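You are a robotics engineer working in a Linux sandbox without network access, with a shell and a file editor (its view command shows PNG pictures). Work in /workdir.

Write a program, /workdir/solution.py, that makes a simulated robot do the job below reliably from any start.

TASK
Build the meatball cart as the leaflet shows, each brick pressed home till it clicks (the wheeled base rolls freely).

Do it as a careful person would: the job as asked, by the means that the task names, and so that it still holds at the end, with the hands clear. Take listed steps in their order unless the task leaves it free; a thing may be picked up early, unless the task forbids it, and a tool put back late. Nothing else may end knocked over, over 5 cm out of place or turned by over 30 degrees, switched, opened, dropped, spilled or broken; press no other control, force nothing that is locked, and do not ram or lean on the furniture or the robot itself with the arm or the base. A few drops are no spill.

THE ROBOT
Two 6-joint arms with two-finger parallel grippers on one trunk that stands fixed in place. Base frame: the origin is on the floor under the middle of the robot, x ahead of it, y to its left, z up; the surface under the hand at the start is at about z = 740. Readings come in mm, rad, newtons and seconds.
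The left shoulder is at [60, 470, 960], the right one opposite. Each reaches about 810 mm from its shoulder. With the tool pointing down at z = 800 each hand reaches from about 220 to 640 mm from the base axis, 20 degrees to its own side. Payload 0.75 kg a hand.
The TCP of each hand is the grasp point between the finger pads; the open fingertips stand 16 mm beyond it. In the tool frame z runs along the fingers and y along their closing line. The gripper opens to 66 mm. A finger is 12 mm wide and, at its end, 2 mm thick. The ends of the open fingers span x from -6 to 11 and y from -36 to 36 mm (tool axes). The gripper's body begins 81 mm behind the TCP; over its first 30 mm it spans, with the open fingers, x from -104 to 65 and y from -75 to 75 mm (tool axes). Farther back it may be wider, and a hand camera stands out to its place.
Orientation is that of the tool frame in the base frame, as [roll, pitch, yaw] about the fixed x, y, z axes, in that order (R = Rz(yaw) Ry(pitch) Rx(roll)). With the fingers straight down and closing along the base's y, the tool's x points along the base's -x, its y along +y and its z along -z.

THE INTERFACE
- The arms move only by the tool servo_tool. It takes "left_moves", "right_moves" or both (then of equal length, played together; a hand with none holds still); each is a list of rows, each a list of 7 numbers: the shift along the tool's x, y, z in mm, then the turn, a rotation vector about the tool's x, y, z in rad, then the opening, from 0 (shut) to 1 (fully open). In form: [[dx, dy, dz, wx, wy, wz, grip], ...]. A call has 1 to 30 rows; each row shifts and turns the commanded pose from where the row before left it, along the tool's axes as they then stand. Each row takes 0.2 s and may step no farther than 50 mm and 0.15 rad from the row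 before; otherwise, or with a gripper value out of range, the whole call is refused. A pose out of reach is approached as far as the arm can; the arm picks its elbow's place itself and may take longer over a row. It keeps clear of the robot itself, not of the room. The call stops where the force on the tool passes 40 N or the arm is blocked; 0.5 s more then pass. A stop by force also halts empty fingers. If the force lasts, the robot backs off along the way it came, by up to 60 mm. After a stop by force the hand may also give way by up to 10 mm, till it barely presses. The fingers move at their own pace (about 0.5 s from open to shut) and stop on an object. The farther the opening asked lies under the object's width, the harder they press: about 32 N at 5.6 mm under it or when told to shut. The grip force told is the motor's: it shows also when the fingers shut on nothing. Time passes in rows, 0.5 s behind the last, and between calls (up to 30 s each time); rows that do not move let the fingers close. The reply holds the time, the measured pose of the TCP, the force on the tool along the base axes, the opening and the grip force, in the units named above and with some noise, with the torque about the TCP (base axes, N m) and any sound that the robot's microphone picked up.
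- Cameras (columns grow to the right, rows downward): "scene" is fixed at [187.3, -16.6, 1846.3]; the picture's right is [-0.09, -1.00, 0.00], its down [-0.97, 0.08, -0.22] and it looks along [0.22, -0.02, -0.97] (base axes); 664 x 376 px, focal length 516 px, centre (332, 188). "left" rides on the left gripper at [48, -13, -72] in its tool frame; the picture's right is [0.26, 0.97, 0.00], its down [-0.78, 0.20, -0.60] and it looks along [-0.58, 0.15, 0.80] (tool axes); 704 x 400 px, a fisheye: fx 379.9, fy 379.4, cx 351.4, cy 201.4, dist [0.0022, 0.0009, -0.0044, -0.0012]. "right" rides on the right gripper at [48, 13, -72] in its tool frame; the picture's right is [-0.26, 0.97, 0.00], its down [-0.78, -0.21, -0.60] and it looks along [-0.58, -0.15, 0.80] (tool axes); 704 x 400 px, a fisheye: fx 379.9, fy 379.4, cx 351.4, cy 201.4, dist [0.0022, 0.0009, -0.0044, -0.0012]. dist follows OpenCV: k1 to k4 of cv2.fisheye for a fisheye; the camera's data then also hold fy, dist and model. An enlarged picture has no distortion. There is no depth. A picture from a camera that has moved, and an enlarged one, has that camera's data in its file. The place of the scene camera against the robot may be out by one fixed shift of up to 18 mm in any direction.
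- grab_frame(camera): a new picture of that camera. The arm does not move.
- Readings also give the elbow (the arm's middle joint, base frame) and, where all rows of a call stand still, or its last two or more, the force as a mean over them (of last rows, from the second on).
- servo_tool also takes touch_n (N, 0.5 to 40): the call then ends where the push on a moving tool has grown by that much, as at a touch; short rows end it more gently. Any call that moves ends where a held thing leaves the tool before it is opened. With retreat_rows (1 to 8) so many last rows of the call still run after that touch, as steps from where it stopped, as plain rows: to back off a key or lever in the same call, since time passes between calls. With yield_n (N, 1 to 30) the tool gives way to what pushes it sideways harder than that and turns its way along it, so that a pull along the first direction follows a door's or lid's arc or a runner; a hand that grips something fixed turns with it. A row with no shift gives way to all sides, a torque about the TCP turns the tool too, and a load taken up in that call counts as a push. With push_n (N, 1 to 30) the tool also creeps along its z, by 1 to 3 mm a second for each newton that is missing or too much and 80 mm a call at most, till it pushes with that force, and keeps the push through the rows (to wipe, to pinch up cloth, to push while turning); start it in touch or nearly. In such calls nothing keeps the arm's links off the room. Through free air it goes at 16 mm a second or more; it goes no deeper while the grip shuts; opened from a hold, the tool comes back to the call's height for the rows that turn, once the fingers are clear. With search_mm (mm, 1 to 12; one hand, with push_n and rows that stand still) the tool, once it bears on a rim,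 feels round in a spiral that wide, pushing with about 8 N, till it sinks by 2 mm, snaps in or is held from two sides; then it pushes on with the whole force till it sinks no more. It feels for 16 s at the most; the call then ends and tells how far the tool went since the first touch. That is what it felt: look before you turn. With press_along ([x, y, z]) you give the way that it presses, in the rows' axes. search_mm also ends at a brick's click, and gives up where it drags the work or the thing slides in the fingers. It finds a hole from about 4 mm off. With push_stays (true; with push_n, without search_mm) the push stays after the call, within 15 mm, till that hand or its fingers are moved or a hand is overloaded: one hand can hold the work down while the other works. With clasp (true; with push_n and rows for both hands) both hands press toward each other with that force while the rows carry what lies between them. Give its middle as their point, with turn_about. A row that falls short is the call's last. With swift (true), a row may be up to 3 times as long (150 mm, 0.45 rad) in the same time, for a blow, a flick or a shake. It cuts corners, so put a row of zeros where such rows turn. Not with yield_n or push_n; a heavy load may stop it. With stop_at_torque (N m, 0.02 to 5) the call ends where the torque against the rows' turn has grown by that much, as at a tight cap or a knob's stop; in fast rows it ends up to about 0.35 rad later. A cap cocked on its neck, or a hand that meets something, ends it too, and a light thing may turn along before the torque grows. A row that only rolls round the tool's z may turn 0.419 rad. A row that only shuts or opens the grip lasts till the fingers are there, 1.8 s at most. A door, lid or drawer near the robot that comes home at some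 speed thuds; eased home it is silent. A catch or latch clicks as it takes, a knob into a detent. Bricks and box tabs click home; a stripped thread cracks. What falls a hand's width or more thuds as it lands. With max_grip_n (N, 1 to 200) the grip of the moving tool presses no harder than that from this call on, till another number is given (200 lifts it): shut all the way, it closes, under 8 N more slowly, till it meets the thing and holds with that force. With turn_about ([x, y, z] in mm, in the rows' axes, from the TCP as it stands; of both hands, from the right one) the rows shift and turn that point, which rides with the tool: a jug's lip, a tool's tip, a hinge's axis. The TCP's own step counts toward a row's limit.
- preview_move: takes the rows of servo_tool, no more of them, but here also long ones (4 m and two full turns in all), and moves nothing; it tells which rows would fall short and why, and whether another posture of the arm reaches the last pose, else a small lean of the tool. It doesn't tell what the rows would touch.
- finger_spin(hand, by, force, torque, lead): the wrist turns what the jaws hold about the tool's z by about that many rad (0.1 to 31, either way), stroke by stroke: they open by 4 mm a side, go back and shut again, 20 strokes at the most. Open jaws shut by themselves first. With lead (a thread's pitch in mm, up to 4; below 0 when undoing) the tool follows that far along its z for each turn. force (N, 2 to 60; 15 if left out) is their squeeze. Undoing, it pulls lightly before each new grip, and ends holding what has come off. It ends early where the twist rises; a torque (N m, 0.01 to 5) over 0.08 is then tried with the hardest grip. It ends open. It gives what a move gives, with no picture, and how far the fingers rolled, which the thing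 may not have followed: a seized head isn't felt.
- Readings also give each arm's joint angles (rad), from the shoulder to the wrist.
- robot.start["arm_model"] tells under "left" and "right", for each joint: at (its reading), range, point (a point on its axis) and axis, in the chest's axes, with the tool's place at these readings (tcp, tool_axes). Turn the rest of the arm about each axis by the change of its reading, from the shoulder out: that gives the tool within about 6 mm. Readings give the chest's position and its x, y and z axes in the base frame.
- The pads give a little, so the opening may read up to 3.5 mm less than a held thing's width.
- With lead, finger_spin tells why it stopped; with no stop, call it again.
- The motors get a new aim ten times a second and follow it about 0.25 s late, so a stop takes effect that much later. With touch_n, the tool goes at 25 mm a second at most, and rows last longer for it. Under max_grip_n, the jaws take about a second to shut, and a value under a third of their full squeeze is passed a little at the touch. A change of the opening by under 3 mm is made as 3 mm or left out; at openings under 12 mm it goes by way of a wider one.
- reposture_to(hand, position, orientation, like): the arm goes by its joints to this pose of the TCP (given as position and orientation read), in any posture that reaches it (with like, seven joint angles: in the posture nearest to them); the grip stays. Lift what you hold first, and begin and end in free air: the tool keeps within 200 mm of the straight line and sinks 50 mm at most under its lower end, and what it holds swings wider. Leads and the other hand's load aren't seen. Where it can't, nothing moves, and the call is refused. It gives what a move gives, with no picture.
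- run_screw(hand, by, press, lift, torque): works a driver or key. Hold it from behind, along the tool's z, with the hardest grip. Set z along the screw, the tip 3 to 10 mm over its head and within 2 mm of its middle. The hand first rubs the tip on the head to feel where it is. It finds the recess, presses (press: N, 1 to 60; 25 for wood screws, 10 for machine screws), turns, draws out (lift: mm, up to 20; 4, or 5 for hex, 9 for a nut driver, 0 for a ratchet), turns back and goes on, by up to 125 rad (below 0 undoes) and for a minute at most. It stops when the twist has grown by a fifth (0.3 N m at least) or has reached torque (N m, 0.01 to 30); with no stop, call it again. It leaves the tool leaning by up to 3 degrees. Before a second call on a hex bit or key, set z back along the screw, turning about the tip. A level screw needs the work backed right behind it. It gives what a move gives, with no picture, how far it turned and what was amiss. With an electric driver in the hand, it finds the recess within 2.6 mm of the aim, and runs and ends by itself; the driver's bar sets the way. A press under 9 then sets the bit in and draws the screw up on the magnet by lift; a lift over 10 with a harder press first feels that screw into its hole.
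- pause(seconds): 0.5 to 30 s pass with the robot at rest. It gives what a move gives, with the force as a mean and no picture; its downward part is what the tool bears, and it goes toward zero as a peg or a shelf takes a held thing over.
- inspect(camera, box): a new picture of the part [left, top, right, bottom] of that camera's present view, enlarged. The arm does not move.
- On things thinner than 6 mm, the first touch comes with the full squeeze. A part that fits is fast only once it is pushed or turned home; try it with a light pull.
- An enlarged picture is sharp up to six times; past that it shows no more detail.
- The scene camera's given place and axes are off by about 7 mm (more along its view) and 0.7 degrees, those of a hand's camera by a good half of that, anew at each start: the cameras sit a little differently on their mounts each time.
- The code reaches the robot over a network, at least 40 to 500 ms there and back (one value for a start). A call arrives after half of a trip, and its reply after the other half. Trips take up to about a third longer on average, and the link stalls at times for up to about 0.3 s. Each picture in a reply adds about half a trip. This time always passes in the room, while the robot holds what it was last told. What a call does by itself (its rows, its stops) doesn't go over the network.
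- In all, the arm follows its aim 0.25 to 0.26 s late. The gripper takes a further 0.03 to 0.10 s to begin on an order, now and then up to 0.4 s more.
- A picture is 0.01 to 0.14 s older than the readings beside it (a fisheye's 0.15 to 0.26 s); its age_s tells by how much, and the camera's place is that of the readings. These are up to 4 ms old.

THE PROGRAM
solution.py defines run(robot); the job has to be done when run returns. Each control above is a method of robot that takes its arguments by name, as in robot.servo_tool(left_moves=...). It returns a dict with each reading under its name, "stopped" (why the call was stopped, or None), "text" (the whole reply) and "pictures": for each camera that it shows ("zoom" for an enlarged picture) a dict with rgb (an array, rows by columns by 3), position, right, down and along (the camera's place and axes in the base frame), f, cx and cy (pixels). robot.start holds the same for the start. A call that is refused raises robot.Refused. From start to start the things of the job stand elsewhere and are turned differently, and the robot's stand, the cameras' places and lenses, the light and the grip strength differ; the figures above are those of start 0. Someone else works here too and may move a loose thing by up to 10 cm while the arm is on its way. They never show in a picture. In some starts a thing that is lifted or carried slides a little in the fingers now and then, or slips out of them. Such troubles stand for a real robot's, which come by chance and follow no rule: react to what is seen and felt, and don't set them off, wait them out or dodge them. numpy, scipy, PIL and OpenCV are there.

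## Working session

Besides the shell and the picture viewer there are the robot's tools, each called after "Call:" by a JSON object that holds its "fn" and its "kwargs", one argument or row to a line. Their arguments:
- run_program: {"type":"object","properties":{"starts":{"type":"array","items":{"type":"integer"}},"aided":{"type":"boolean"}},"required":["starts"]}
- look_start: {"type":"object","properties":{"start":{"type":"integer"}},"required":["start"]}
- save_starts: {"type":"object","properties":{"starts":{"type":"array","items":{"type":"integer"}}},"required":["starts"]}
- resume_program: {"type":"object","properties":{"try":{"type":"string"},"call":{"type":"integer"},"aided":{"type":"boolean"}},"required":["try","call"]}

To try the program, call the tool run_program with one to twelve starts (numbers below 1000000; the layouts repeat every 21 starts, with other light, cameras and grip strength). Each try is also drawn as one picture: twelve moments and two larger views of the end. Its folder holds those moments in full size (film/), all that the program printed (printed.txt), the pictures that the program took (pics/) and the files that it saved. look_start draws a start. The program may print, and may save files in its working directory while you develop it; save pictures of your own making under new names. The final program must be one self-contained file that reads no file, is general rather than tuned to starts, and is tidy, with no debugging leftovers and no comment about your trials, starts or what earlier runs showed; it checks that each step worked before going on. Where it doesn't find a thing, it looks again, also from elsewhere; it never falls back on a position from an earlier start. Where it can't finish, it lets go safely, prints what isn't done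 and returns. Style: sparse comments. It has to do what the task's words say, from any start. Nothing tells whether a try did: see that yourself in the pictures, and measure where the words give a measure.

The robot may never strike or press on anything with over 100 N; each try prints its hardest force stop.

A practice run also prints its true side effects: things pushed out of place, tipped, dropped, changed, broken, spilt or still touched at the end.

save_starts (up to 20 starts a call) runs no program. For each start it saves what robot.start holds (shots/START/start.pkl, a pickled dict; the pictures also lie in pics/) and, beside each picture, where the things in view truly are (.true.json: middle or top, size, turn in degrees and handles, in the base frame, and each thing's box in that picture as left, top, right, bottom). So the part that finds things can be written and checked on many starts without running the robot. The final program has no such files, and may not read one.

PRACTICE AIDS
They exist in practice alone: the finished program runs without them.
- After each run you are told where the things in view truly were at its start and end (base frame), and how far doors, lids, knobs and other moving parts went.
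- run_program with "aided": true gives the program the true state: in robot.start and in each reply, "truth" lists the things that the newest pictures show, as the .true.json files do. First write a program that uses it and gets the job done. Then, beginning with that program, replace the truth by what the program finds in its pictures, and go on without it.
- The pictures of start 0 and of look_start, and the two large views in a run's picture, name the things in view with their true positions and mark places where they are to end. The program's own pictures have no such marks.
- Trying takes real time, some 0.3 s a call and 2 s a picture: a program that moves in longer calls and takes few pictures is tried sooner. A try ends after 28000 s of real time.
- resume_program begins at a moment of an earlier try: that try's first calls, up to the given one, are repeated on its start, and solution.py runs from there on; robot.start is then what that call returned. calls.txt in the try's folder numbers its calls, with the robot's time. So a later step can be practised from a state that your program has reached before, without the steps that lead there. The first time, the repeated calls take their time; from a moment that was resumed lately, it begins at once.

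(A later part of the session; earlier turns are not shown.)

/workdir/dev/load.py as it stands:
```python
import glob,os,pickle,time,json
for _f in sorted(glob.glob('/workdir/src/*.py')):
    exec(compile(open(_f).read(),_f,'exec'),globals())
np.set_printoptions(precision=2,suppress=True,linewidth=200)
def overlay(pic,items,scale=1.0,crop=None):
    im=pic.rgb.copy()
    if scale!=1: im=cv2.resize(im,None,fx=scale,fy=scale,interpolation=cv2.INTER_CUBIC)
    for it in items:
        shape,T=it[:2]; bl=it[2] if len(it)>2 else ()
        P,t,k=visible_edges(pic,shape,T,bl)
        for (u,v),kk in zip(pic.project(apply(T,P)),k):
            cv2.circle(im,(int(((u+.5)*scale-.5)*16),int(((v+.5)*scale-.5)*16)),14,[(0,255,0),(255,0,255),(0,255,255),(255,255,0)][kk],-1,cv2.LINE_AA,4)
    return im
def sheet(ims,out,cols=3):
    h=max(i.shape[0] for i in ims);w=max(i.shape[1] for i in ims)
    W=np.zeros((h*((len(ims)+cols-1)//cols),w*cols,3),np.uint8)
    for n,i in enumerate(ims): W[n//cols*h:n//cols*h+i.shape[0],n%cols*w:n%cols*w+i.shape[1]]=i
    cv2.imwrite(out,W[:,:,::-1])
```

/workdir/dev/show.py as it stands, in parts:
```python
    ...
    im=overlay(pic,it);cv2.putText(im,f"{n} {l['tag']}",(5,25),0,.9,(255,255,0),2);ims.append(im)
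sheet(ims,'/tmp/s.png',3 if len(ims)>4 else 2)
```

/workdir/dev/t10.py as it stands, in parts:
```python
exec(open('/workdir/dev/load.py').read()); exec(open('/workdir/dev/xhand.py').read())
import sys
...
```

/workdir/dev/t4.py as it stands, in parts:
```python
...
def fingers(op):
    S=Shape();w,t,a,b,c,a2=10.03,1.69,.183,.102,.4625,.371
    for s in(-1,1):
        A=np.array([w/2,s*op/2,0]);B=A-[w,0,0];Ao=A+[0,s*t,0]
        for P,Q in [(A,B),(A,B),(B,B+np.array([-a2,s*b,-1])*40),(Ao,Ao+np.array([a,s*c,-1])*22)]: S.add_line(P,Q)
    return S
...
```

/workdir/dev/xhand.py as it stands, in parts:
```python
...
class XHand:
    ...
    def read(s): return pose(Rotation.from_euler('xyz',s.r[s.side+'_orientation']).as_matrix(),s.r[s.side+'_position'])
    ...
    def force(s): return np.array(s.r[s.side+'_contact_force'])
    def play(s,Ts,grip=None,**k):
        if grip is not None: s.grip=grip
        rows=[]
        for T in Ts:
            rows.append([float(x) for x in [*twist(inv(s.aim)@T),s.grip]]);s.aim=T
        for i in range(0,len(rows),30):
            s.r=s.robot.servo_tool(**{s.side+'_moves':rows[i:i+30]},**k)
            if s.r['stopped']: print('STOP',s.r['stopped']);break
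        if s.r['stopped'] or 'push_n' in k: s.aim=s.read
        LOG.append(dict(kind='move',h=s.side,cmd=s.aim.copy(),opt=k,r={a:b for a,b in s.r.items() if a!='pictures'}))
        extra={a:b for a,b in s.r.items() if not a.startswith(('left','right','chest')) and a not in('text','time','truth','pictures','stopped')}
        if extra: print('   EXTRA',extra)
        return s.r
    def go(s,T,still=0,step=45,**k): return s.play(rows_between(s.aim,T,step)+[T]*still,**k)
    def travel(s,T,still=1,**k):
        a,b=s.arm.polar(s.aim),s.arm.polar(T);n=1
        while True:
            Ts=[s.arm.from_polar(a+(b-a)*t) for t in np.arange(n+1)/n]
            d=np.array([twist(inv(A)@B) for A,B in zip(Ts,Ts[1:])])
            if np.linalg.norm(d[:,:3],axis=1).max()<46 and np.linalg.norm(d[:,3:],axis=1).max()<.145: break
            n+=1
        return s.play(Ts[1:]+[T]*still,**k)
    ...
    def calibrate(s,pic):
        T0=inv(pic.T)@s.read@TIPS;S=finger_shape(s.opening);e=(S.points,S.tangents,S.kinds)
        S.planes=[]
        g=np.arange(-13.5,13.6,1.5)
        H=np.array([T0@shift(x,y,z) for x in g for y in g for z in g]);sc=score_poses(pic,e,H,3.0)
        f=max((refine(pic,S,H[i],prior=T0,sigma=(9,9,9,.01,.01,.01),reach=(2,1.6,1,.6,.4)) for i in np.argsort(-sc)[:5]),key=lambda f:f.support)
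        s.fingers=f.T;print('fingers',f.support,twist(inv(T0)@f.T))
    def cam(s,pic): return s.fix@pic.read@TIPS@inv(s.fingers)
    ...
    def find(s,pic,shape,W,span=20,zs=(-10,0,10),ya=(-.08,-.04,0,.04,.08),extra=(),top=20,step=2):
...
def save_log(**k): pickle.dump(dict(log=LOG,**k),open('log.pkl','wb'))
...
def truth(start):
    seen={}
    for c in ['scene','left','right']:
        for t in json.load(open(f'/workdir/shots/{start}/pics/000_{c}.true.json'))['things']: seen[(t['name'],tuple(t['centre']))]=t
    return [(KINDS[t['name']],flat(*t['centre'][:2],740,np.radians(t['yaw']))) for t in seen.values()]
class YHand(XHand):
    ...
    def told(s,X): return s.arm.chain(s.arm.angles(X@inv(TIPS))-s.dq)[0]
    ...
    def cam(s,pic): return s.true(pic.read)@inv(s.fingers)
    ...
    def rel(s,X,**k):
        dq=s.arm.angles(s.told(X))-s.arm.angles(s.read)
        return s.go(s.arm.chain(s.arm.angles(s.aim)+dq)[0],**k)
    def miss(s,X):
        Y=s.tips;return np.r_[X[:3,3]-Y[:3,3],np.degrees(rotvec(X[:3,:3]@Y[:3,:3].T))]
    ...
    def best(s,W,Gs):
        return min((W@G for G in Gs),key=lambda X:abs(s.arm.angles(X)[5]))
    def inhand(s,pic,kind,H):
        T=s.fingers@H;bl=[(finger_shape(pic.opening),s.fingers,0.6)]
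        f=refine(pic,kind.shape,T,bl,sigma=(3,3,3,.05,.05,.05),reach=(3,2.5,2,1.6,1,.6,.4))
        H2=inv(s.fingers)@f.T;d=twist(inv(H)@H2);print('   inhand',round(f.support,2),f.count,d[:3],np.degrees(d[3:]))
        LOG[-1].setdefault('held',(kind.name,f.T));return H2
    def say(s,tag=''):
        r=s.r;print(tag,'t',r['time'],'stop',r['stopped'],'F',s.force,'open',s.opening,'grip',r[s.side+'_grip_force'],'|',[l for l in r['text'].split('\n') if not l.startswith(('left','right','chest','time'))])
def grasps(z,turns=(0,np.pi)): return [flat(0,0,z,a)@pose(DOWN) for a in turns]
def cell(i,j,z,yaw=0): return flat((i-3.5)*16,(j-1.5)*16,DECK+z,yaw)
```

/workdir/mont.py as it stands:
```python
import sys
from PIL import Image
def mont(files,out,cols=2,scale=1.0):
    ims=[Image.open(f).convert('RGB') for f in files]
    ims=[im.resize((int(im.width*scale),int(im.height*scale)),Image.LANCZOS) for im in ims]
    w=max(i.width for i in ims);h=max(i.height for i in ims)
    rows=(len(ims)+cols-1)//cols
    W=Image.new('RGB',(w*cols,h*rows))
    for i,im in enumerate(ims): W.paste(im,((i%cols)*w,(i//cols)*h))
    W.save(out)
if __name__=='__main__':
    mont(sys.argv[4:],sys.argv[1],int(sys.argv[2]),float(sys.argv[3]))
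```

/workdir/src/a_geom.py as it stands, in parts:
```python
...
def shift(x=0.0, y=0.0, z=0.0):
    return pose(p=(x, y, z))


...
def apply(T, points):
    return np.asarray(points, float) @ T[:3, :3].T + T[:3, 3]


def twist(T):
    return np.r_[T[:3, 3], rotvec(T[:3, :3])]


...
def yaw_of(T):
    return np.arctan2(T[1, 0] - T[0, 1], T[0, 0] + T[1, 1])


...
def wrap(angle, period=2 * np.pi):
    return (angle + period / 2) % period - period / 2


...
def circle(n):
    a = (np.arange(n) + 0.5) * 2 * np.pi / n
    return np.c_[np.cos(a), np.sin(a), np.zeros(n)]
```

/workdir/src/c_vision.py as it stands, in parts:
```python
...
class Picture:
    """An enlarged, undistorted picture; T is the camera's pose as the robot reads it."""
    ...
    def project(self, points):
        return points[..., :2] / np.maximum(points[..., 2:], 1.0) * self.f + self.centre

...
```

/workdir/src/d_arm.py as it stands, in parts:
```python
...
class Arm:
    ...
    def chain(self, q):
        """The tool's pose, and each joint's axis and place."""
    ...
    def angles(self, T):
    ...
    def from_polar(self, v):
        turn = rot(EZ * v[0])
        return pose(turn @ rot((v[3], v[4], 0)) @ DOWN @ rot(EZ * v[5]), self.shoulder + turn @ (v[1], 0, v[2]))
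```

```bash
cd /workdir && cat >> dev/xhand.py <<'E'
def _sync(s,T):
    s.r=s.robot.reposture_to(hand=s.side,position=T[:3,3].tolist(),orientation=Rotation.from_matrix(T[:3,:3]).as_euler('xyz').tolist());s.aim=T
def _nudge(s,dq,**k):
    s.play([s.arm.chain(s.arm.angles(s.aim)+dq)[0]]*k.pop('n',1),**k)
def _jac(s):
    X,ax,pl=s.arm.chain(s.arm.angles(s.read)+s.dq);p=(X@TIPS)[:3,3]
    return np.vstack([np.cross(ax,p-pl).T,ax.T])
def _creep(s,X,tol=.35,ztol=1.0,n=25,gain=.7,quiet=False):
    for i in range(n):
        e=s.miss(X)
        if not quiet: print('   creep',i,e)
        if np.hypot(*e[:2])<tol and abs(e[2])<ztol and np.abs(e[3:]).max()<.6: break
        e[3:]=np.radians(e[3:]);w=np.array([1,1,.5,25,25,60.])
        J=s.jac()*w[:,None];dq=np.linalg.solve(J.T@J+np.eye(6)*15**2,J.T@(e*w))
        s.nudge(gain*dq)
    print('   crept',i,s.miss(X))
YHand.sync=_sync;YHand.nudge=_nudge;YHand.jac=_jac;YHand.creep=_creep
E
cat > solution.py <<'E'
exec(open('/workdir/dev/load.py').read()); exec(open('/workdir/dev/xhand.py').read())
def run(robot):
    try: main(robot)
    finally: save_log(fingers={h.side:h.fingers for h in H})
H=[]
def main(robot):
    L,R=YHand(robot,'left'),YHand(robot,'right');H.extend([L,R])
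    L.dq=np.array([12,-5,7,-51,-19,68])*1e-3
    tr=truth(18)
    R.travel(R.arm.from_polar([-.2,380,0,0,0,0]))
    h=L;h.calibrate(h.pic(tag='fingers'));h.sync(h.aim)
    B=tr[0][1];W=tr[2][1];k=BLUE
    X=h.best(W,grasps(6))
    h.travel(h.told(shift(z=120)@X),still=0)
    h.go(h.told(shift(z=35)@X),still=3,grip=50/66)
    pic=h.pic(tag='pre');W=h.cam(pic)@h.find(pic,k.shape,W).T
    X=h.best(W,grasps(6))
    h.rel(X,step=12);h.creep(X,tol=.8,quiet=True)
    h.play([h.aim],grip=0);h.say('shut')
    Hd=inv(h.tips)@W
    h.go(shift(z=70)@h.aim,still=1,step=30);h.say('lift')
    pic=h.pic(tag='lift');Hd=h.inhand(pic,k,Hd);Hd=h.inhand(pic,k,Hd);h.held=k,Hd
    def target(B):
        return h.best(B,[cell(.5,1.5,0,a)@inv(Hd) for a in (np.pi/2,-np.pi/2)])
    X=target(B)
    h.travel(h.told(shift(z=70)@X),still=0)
    h.go(h.told(shift(z=30)@X),still=3)
    pic=h.pic(tag='base');B=h.cam(pic)@h.find(pic,BASE.shape,B,top=DECK,span=10).T
    def look(tag):
        h.play([h.aim])
        pic=h.pic(tag=tag);B2=h.cam(pic)@h.find(pic,BASE.shape,B,top=DECK,span=4,zs=(0,),ya=(0,)).T;H2=h.inhand(pic,k,Hd)
        d=twist(inv(B2@cell(.5,1.5,0,0))@h.cam(pic)@h.fingers@H2);print(' * brick on base',d[:3],np.degrees(d[3:]),h.force)
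        return B2
    X=target(B);h.rel(shift(z=8)@X,step=10,still=2)
    for off in [(0,1.3),(1.3,0),(0,.9),(.9,0),(0,.5),(0,0),(0,0)]:
        print('=== offset',off)
        B=look('hover');X=target(B@shift(*off))
        h.creep(shift(z=5.4)@X,ztol=.7,quiet=off!=(0,1.3))
        for n in range(5):
            J=h.jac();h.nudge(-J[2]*np.array([0,1/230,1/200,0,0,0])*1e-3*2.0);print('      miss',h.miss(X),h.force,[l for l in h.r['text'].split('\n') if not l.startswith(('left','right','chest','time'))])
        B=look('touch')
        if h.miss(X)[2]>-3.2: break
        h.go(shift(z=22)@h.aim,still=1);X=target(B);h.rel(shift(z=8)@X,step=10,still=1)
    for n in range(12):
        J=h.jac();h.nudge(-J[2]*np.array([0,1/230,1/200,0,0,0])*1e-3*2.0);print('      miss',h.miss(X),h.force,[l for l in h.r['text'].split('\n') if not l.startswith(('left','right','chest','time'))])
        if h.force[2]>32: break
    look('pushed')
    h.go(shift(z=3)@h.read);h.play([h.aim],grip=45/66);h.say('open');h.held=None
    h.go(shift(z=50)@h.aim,still=2,step=20)
    pic=h.pic(tag='after')
E
```

```text
(no output)
```

Call:
{"fn": "run_program", "kwargs": {
  "starts": [18]
}}

```text
start 18: the program ran to its end; ended at 47 s after 56 calls; force stops 0; side effects: none; picture: runs/009_start18/film.png
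truly, at the start (base frame, mm): dark grey wheeled base middle [407.0, 156.0, 758.0], turned -76.0 degrees; blue two-by-four brick middle [271.0, 44.0, 752.0], turned 149.0 degrees; blue two-by-four brick middle [455.0, 454.0, 752.0], turned -25.0 degrees; white one-by-four brick middle [503.0, 316.0, 752.0], turned 105.0 degrees; light green round brick middle [288.0, -22.0, 752.0], turned 113.0 degrees; yellow three-by-four building plate middle [324.0, -352.0, 745.0], turned 168.0 degrees; yellow three-by-four building plate middle [343.0, 586.0, 745.0], turned -101.0 degrees; grey round brick middle [534.0, -186.0, 752.0], turned -175.0 degrees; black two-by-two building plate middle [391.0, -226.0, 745.0], turned 134.0 degrees; orange two-by-two brick middle [543.0, 17.0, 752.0], turned -99.0 degrees; white round brick middle [459.0, -264.0, 752.0], turned -68.0 degrees; red round brick middle [418.0, 557.0, 752.0], turned -128.0 degrees; brown round brick middle [305.0, 189.0, 752.0], turned 147.0 degrees; white one-by-four window frame middle [434.0, 335.0, 761.0], turned -12.0 degrees; white one-by-four window frame middle [239.0, -362.0, 761.0], turned -46.0 degrees; red two-by-eight building plate middle [408.0, -44.0, 745.0], turned -60.0 degrees
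truly, at the end (base frame, mm): dark grey wheeled base middle [405.0, 162.0, 758.0], turned -75.0 degrees; blue two-by-four brick middle [271.0, 44.0, 752.0], turned 149.0 degrees; blue two-by-four brick middle [393.0, 209.0, 784.0], turned 15.0 degrees; white one-by-four brick middle [503.0, 316.0, 752.0], turned 105.0 degrees; light green round brick middle [288.0, -22.0, 752.0], turned 113.0 degrees; yellow three-by-four building plate middle [324.0, -352.0, 745.0], turned 168.0 degrees; yellow three-by-four building plate middle [343.0, 586.0, 745.0], turned -101.0 degrees; grey round brick middle [534.0, -186.0, 752.0], turned -175.0 degrees; black two-by-two building plate middle [391.0, -226.0, 745.0], turned 134.0 degrees; orange two-by-two brick middle [543.0, 17.0, 752.0], turned -99.0 degrees; white round brick middle [459.0, -264.0, 752.0], turned -68.0 degrees; red round brick middle [418.0, 557.0, 752.0], turned -128.0 degrees; brown round brick middle [305.0, 189.0, 752.0], turned 147.0 degrees; white one-by-four window frame middle [434.0, 335.0, 761.0], turned -12.0 degrees; white one-by-four window frame middle [239.0, -362.0, 761.0], turned -46.0 degrees; red two-by-eight building plate middle [408.0, -44.0, 745.0], turned -60.0 degrees
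 0.04 -0.29]
shut t 17.9 stop None F [ 9.5 -1.3 -0.9] open 30.4 grip 32.8 | []
lift t 19.2 stop None F [ 1.3 -0.1 -8.4] open 30.4 grip 32.8 | []
   inhand 0.87 190 [0.46 0.64 1.02] [ 0.06 -0.15  0.09]
   inhand 0.87 190 [ 0.  0. -0.] [ 0.01 -0.    0.  ]
   find 0.76 96 [407.18 155.54 740.25] [-0.25  0.83  0.77]
=== offset (0, 1.3)
   find 0.61 52 [407.28 155.75 740.71] [-0.11  0.03  0.07]
   inhand 0.85 187 [-0.05  0.05  0.12] [0.34 0.41 0.23]
 * brick on base [ 0.03 -1.21  6.48] [ 0.2   0.7  89.73] [-2.6  2.   3.2]
   creep 0 [ 2.49  0.77 -1.26 -0.29  0.04  0.5 ]
   creep 1 [ 2.4   1.21  0.3  -0.22 -0.18  0.32]
   creep 2 [-0.85 -1.21  0.28  0.06  0.05 -0.15]
   creep 3 [-0.95 -1.21  0.38  0.06  0.05 -0.15]
   creep 4 [-0.96 -1.21  0.49  0.04  0.1  -0.26]
   creep 5 [-0.38 -1.2   0.35  0.03 -0.2   0.09]
   creep 6 [ 0.12  0.2   0.16  0.01 -0.16 -0.02]
   crept 6 [ 0.12  0.2   0.16  0.01 -0.16 -0.02]
      miss [ 0.93  1.2  -5.23 -0.01 -0.12 -0.14] [-0.8  0.   3.4] []
      miss [ 0.98  1.05 -4.02 -0.21 -0.24 -0.13] [-7.1  5.7  6.6] []
      miss [ 0.88  1.15 -3.92 -0.21 -0.25 -0.13] [ 2.  -1.5  8. ] []
      miss [ 0.56  1.76 -3.23  0.06  0.04 -0.04] [ 3.  -2.  10.4] []
      miss [ 0.81  1.37 -3.15  0.   -0.16 -0.03] [ 1.9 -0.1 13.1] []
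   find 0.73 60 [407.78 154.72 740.94] [-0.17 -0.09 -0.08]
   inhand 0.86 188 [-0.03  0.05  0.13] [0.38 0.31 0.21]
 * brick on base [0.03 0.   3.34] [ 0.09  0.88 90.32] [ 0.2 -0.9 14.2]
      miss [ 0.81  1.37 -3.15  0.   -0.16 -0.03] [-3.6  3.2 13.6] []
      miss [ 0.95  0.96 -2.84 -0.09 -0.25 -0.03] [-2.   2.3 15.5] []
      miss [ 1.07  0.34 -1.94 -0.18 -0.34 -0.03] [ 0.5 -0.3 16.6] []
      miss [ 0.97 -0.05 -1.16 -0.15 -0.44 -0.03] [ 5.9 -4.  19.3] []
      miss [ 0.97 -0.05 -1.16 -0.15 -0.44 -0.03] [ 1.7 -0.3 20.6] []
      miss [ 1.07 -0.25 -1.16 -0.15 -0.44 -0.03] [ 3.2 -1.5 22.1] []
      miss [ 1.47 -0.89 -0.93 -0.24 -0.35 -0.04] [ 5.3 -3.7 24.9] []
      miss [ 1.71 -1.39 -0.64 -0.31 -0.49  0.02] [-1.8  2.8 26.5] []
   EXTRA {'heard': 'click'}
      miss [ 1.6  -1.9  -0.24 -0.31 -0.48  0.02] [ 6.2 -4.5 30. ] ['heard: click']
      miss [ 1.63 -2.11 -0.13 -0.42 -0.52 -0.03] [ 3.5 -1.  31.6] []
      miss [ 1.63 -2.2  -0.13 -0.42 -0.53 -0.15] [ 4.2 -1.9 35.2] []
   find 0.76 54 [407.46 159.01 740.76] [ 0.78 -0.52  0.47]
   inhand 0.86 186 [ 0.13 -0.08  0.4 ] [-0.09 -0.88  0.22]
 * brick on base [0.2  0.05 0.16] [-0.2   0.22 89.96] [ 4.9 -0.9 35.8]
open t 45.8 stop None F [ 2.  -1.9  4.2] open 45.4 grip 0.1 | []
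```

```bash
cd /workdir && cat runs/009_start18/printed.txt | cut -c1-150
```

```text
fingers 0.9959450308574594 [ 1.81 -2.94 -1.09 -0.   -0.01  0.01]
   find 0.91 204 [455.37 451.74 741.55] [-0.21  0.07  0.61]
   crept 10 [ 0.53 -0.12 -0.16  0.02  0.04 -0.29]
shut t 17.9 stop None F [ 9.5 -1.3 -0.9] open 30.4 grip 32.8 | []
lift t 19.2 stop None F [ 1.3 -0.1 -8.4] open 30.4 grip 32.8 | []
   inhand 0.87 190 [0.46 0.64 1.02] [ 0.06 -0.15  0.09]
   inhand 0.87 190 [ 0.  0. -0.] [ 0.01 -0.    0.  ]
   find 0.76 96 [407.18 155.54 740.25] [-0.25  0.83  0.77]
=== offset (0, 1.3)
   find 0.61 52 [407.28 155.75 740.71] [-0.11  0.03  0.07]
   inhand 0.85 187 [-0.05  0.05  0.12] [0.34 0.41 0.23]
 * brick on base [ 0.03 -1.21  6.48] [ 0.2   0.7  89.73] [-2.6  2.   3.2]
   creep 0 [ 2.49  0.77 -1.26 -0.29  0.04  0.5 ]
   creep 1 [ 2.4   1.21  0.3  -0.22 -0.18  0.32]
   creep 2 [-0.85 -1.21  0.28  0.06  0.05 -0.15]
   creep 3 [-0.95 -1.21  0.38  0.06  0.05 -0.15]
   creep 4 [-0.96 -1.21  0.49  0.04  0.1  -0.26]
   creep 5 [-0.38 -1.2   0.35  0.03 -0.2   0.09]
   creep 6 [ 0.12  0.2   0.16  0.01 -0.16 -0.02]
   crept 6 [ 0.12  0.2   0.16  0.01 -0.16 -0.02]
      miss [ 0.93  1.2  -5.23 -0.01 -0.12 -0.14] [-0.8  0.   3.4] []
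      miss [ 0.98  1.05 -4.02 -0.21 -0.24 -0.13] [-7.1  5.7  6.6] []
      miss [ 0.88  1.15 -3.92 -0.21 -0.25 -0.13] [ 2.  -1.5  8. ] []
      miss [ 0.56  1.76 -3.23  0.06  0.04 -0.04] [ 3.  -2.  10.4] []
      miss [ 0.81  1.37 -3.15  0.   -0.16 -0.03] [ 1.9 -0.1 13.1] []
   find 0.73 60 [407.78 154.72 740.94] [-0.17 -0.09 -0.08]
   inhand 0.86 188 [-0.03  0.05  0.13] [0.38 0.31 0.21]
 * brick on base [0.03 0.   3.34] [ 0.09  0.88 90.32] [ 0.2 -0.9 14.2]
      miss [ 0.81  1.37 -3.15  0.   -0.16 -0.03] [-3.6  3.2 13.6] []
      miss [ 0.95  0.96 -2.84 -0.09 -0.25 -0.03] [-2.   2.3 15.5] []
      miss [ 1.07  0.34 -1.94 -0.18 -0.34 -0.03] [ 0.5 -0.3 16.6] []
      miss [ 0.97 -0.05 -1.16 -0.15 -0.44 -0.03] [ 5.9 -4.  19.3] []
      miss [ 0.97 -0.05 -1.16 -0.15 -0.44 -0.03] [ 1.7 -0.3 20.6] []
      miss [ 1.07 -0.25 -1.16 -0.15 -0.44 -0.03] [ 3.2 -1.5 22.1] []
      miss [ 1.47 -0.89 -0.93 -0.24 -0.35 -0.04] [ 5.3 -3.7 24.9] []
      miss [ 1.71 -1.39 -0.64 -0.31 -0.49  0.02] [-1.8  2.8 26.5] []
   EXTRA {'heard': 'click'}
      miss [ 1.6  -1.9  -0.24 -0.31 -0.48  0.02] [ 6.2 -4.5 30. ] ['heard: click']
      miss [ 1.63 -2.11 -0.13 -0.42 -0.52 -0.03] [ 3.5 -1.  31.6] []
      miss [ 1.63 -2.2  -0.13 -0.42 -0.53 -0.15] [ 4.2 -1.9 35.2] []
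   find 0.76 54 [407.46 159.01 740.76] [ 0.78 -0.52  0.47]
   inhand 0.86 186 [ 0.13 -0.08  0.4 ] [-0.09 -0.88  0.22]
 * brick on base [0.2  0.05 0.16] [-0.2   0.22 89.96] [ 4.9 -0.9 35.8]
open t 45.8 stop None F [ 2.  -1.9  4.2] open 45.4 grip 0.1 | []
```

```bash
cd /workdir && python3 mont.py /tmp/a.png 3 1.0 shots/{0,1,2,3,4,5,6,7,8,9,10,11}/pics/000_scene.png && python3 mont.py /tmp/b.png 3 1.0 shots/{12,13,14,15,16,17,18,19}/pics/000_scene.png
```

```text
(no output)
```

View /tmp/a.png

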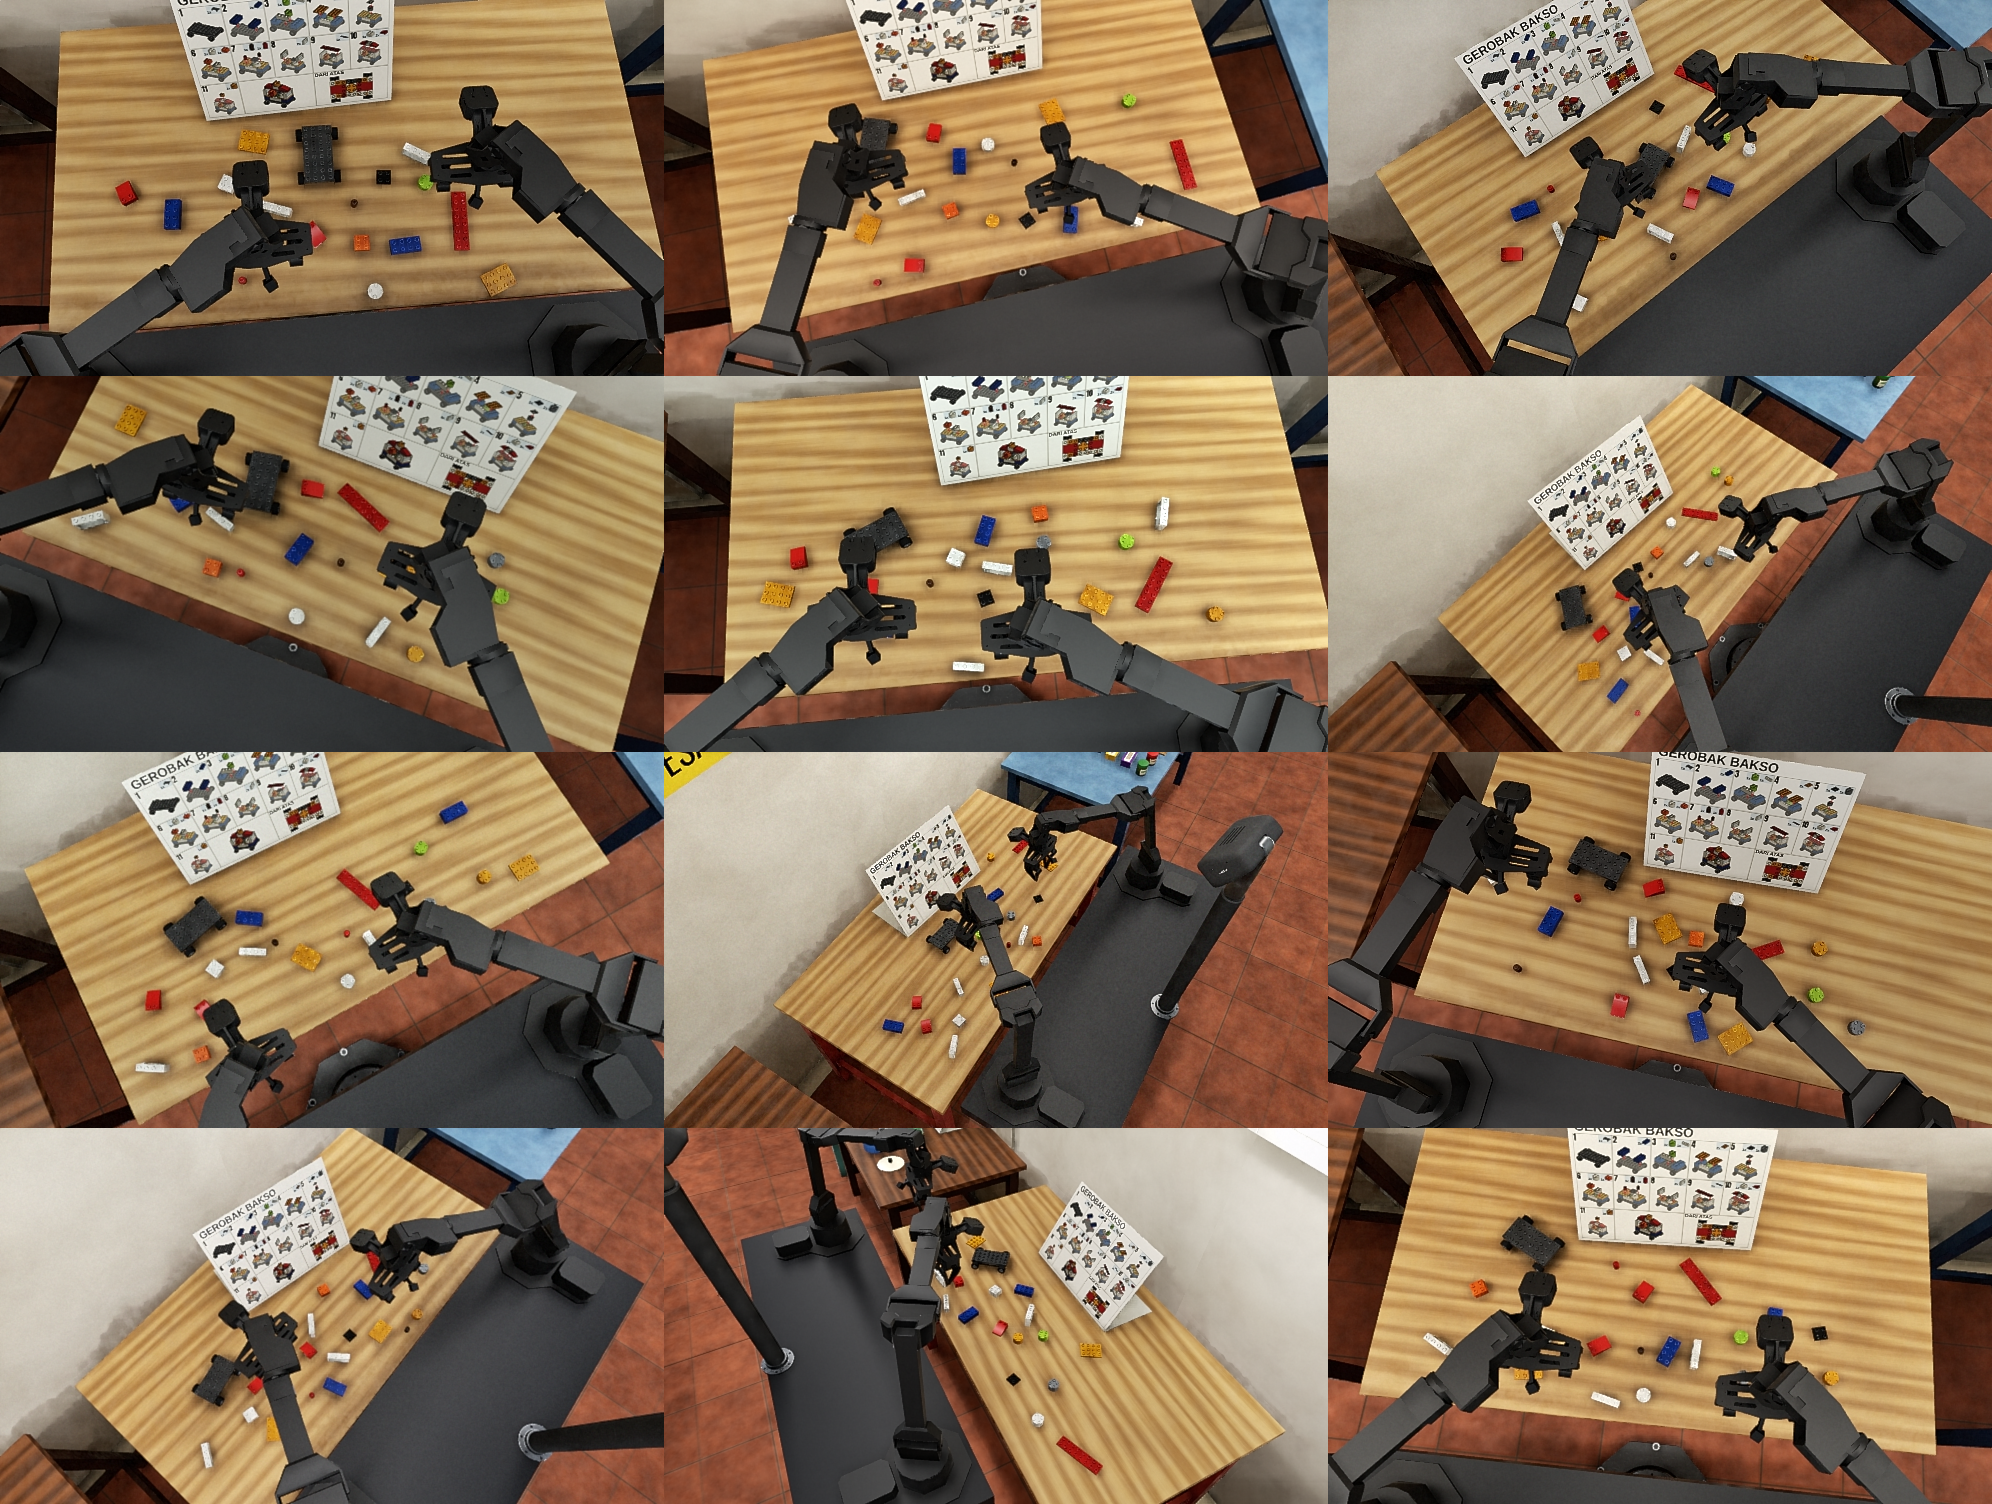

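View /tmp/b.png

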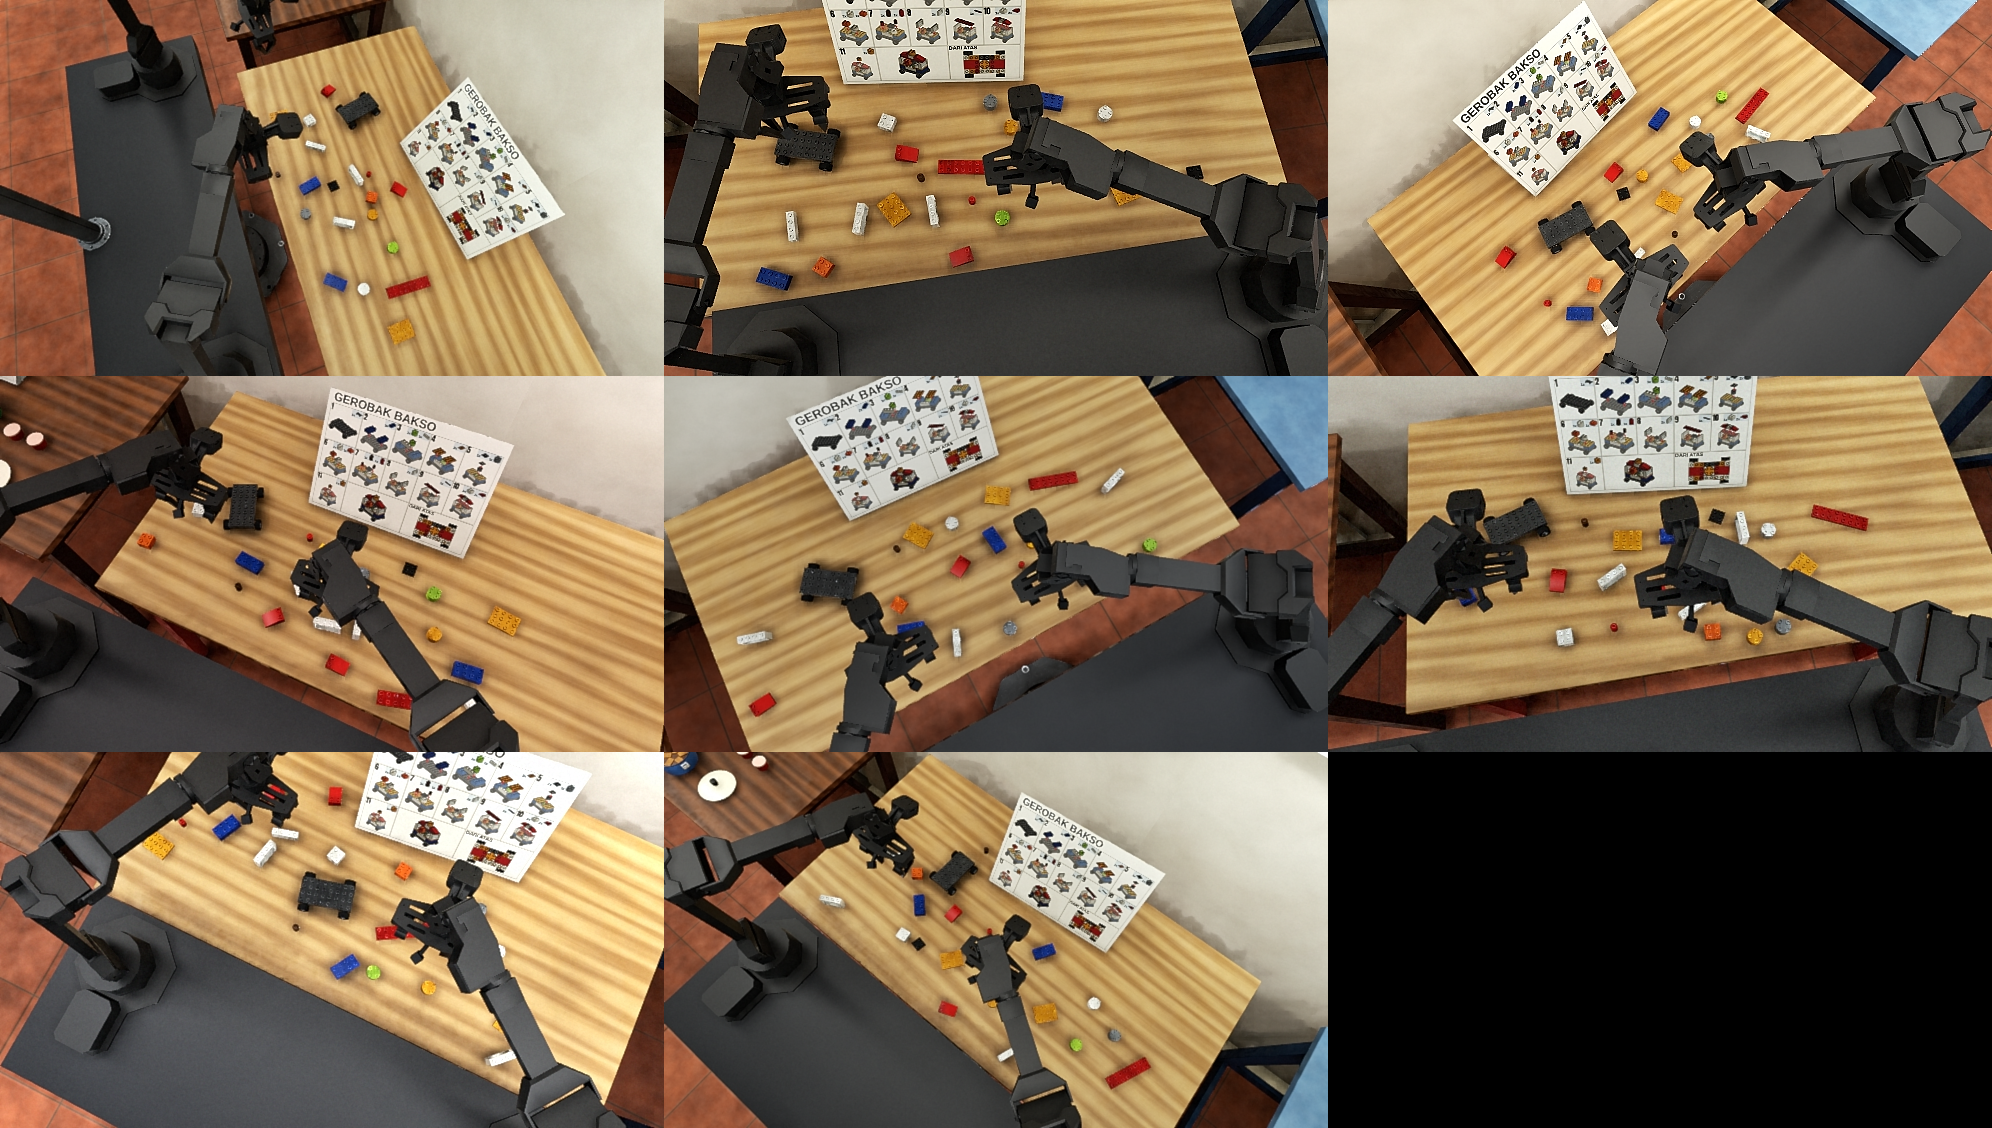

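```bash
cd /workdir && cat > dev/t11.py <<'E'
exec(open('/workdir/dev/load.py').read()); exec(open('/workdir/dev/xhand.py').read())
ims=[]
for s in range(20):
    st=pickle.load(open(f'/workdir/shots/{s}/start.pkl','rb'));pic=Picture(st['pictures']['scene'])
    X,Y=np.meshgrid(np.arange(1000,0,-3.),np.arange(800,-800,-3.),indexing='ij')
    uv=pic.project(apply(inv(pic.T),np.stack([X,Y,0*X+740],-1))).astype(np.float32)
    im=cv2.remap(pic.rgb,uv,None,cv2.INTER_LINEAR)
    P=lambda x,y:(int((800-y)/3),int((1000-x)/3))
    for y in(470,-470):
        cv2.circle(im,P(60,y),int(578/3),(0,255,255),1);cv2.circle(im,P(60,y),int(420/3),(0,255,0),1)
    for x in range(200,1000,200): cv2.line(im,P(x,800),P(x,760),(255,255,0),1)
    cv2.putText(im,str(s),(5,20),0,.7,(255,255,0),2);ims.append(im)
    tr=truth(s);d=[min(np.hypot(W[0,3]-60,W[1,3]-y) for y in(470,-470)) for k,W in tr]
    B=[W for k,W in tr if k is BASE][0];sh=470*np.sign(B[1,3])
    print(s,'base',B[:2,3],round(np.hypot(B[0,3]-60,B[1,3]-sh)),'yaw-rad',round(np.degrees(wrap(yaw_of(B)-np.arctan2(B[1,3]-sh,B[0,3]-60),np.pi))),'far',[(k.name[:9],round(a)) for (k,W),a in zip(tr,d) if a>570 and k is not BASE],'near',round(min(d)),'right',sum(np.hypot(W[0,3]-60,W[1,3]-470)>570 for k,W in tr))
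sheet(ims,'/tmp/s.png',4)
E
python3 dev/t11.py
```

```text
0 base [520.  -4.] 655 yaw-rad -46 far [('yellow 3x', 607)] near 194 right 12
1 base [601. 329.] 559 yaw-rad -4 far [('yellow 3x', 635), ('white rou', 636), ('brown 1x1', 632)] near 228 right 8
2 base [443. -74.] 551 yaw-rad 66 far [('black 2x2', 578), ('orange 2x', 687), ('red 1x1 r', 591)] near 306 right 11
3 base [510. 141.] 557 yaw-rad 46 far [('blue 2x4 ', 571), ('red 2x8 p', 620)] near 247 right 8
4 base [555. 194.] 567 yaw-rad -36 far [('blue 2x4 ', 650), ('orange 2x', 600), ('window fr', 571)] near 346 right 11
5 base [665. 373.] 613 yaw-rad -24 far [('white 1x4', 629), ('green rou', 590), ('grey roun', 580), ('black 2x2', 636), ('orange 2x', 668), ('white rou', 698), ('red 2x8 p', 600)] near 248 right 10
6 base [682. 161.] 695 yaw-rad -50 far [('blue 2x4 ', 577), ('blue 2x4 ', 721), ('white 1x4', 642), ('yellow 3x', 605), ('brown 1x1', 675)] near 377 right 14
7 base [581.  93.] 643 yaw-rad -59 far [('green rou', 613), ('brown 1x1', 576)] near 257 right 10
8 base [626. 296.] 592 yaw-rad -85 far [('yellow 3x', 576), ('orange 2x', 614), ('white rou', 694)] near 284 right 9
9 base [562. 401.] 507 yaw-rad -70 far [('orange 2x', 638)] near 254 right 6
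10 base [547. 187.] 563 yaw-rad -9 far [('blue 2x4 ', 704), ('yellow 3x', 613), ('window fr', 603)] near 311 right 10
11 base [674. 346.] 626 yaw-rad 71 far [('blue 2x4 ', 606), ('red 1x1 r', 669), ('red 2x8 p', 697)] near 351 right 10
12 base [636. 183.] 644 yaw-rad 40 far [('black 2x2', 588), ('orange 2x', 614), ('red 1x1 r', 675), ('window fr', 646)] near 346 right 13
13 base [515. 428.] 457 yaw-rad 78 far [('blue 2x4 ', 595), ('grey roun', 682)] near 179 right 5
14 base [543. 146.] 582 yaw-rad -70 far [('blue 2x4 ', 594), ('black 2x2', 636)] near 329 right 11
15 base [565. 299.] 533 yaw-rad 43 far [('yellow 3x', 632), ('grey roun', 620), ('black 2x2', 613), ('red 1x1 r', 616)] near 292 right 11
16 base [625. 362.] 575 yaw-rad 67 far [('blue 2x4 ', 639), ('yellow 3x', 683), ('yellow 3x', 679), ('white rou', 717), ('brown 1x1', 640), ('red 2x8 p', 589)] near 297 right 11
17 base [601. 230.] 592 yaw-rad -47 far [('blue 2x4 ', 584), ('yellow 3x', 658), ('brown 1x1', 658), ('window fr', 582)] near 275 right 14
18 base [407. 156.] 468 yaw-rad -34 far [('orange 2x', 662)] near 209 right 7
19 base [572. 303.] 539 yaw-rad 15 far [('blue 2x4 ', 629), ('red 1x1 r', 573), ('brown 1x1', 668)] near 212 right 9
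```

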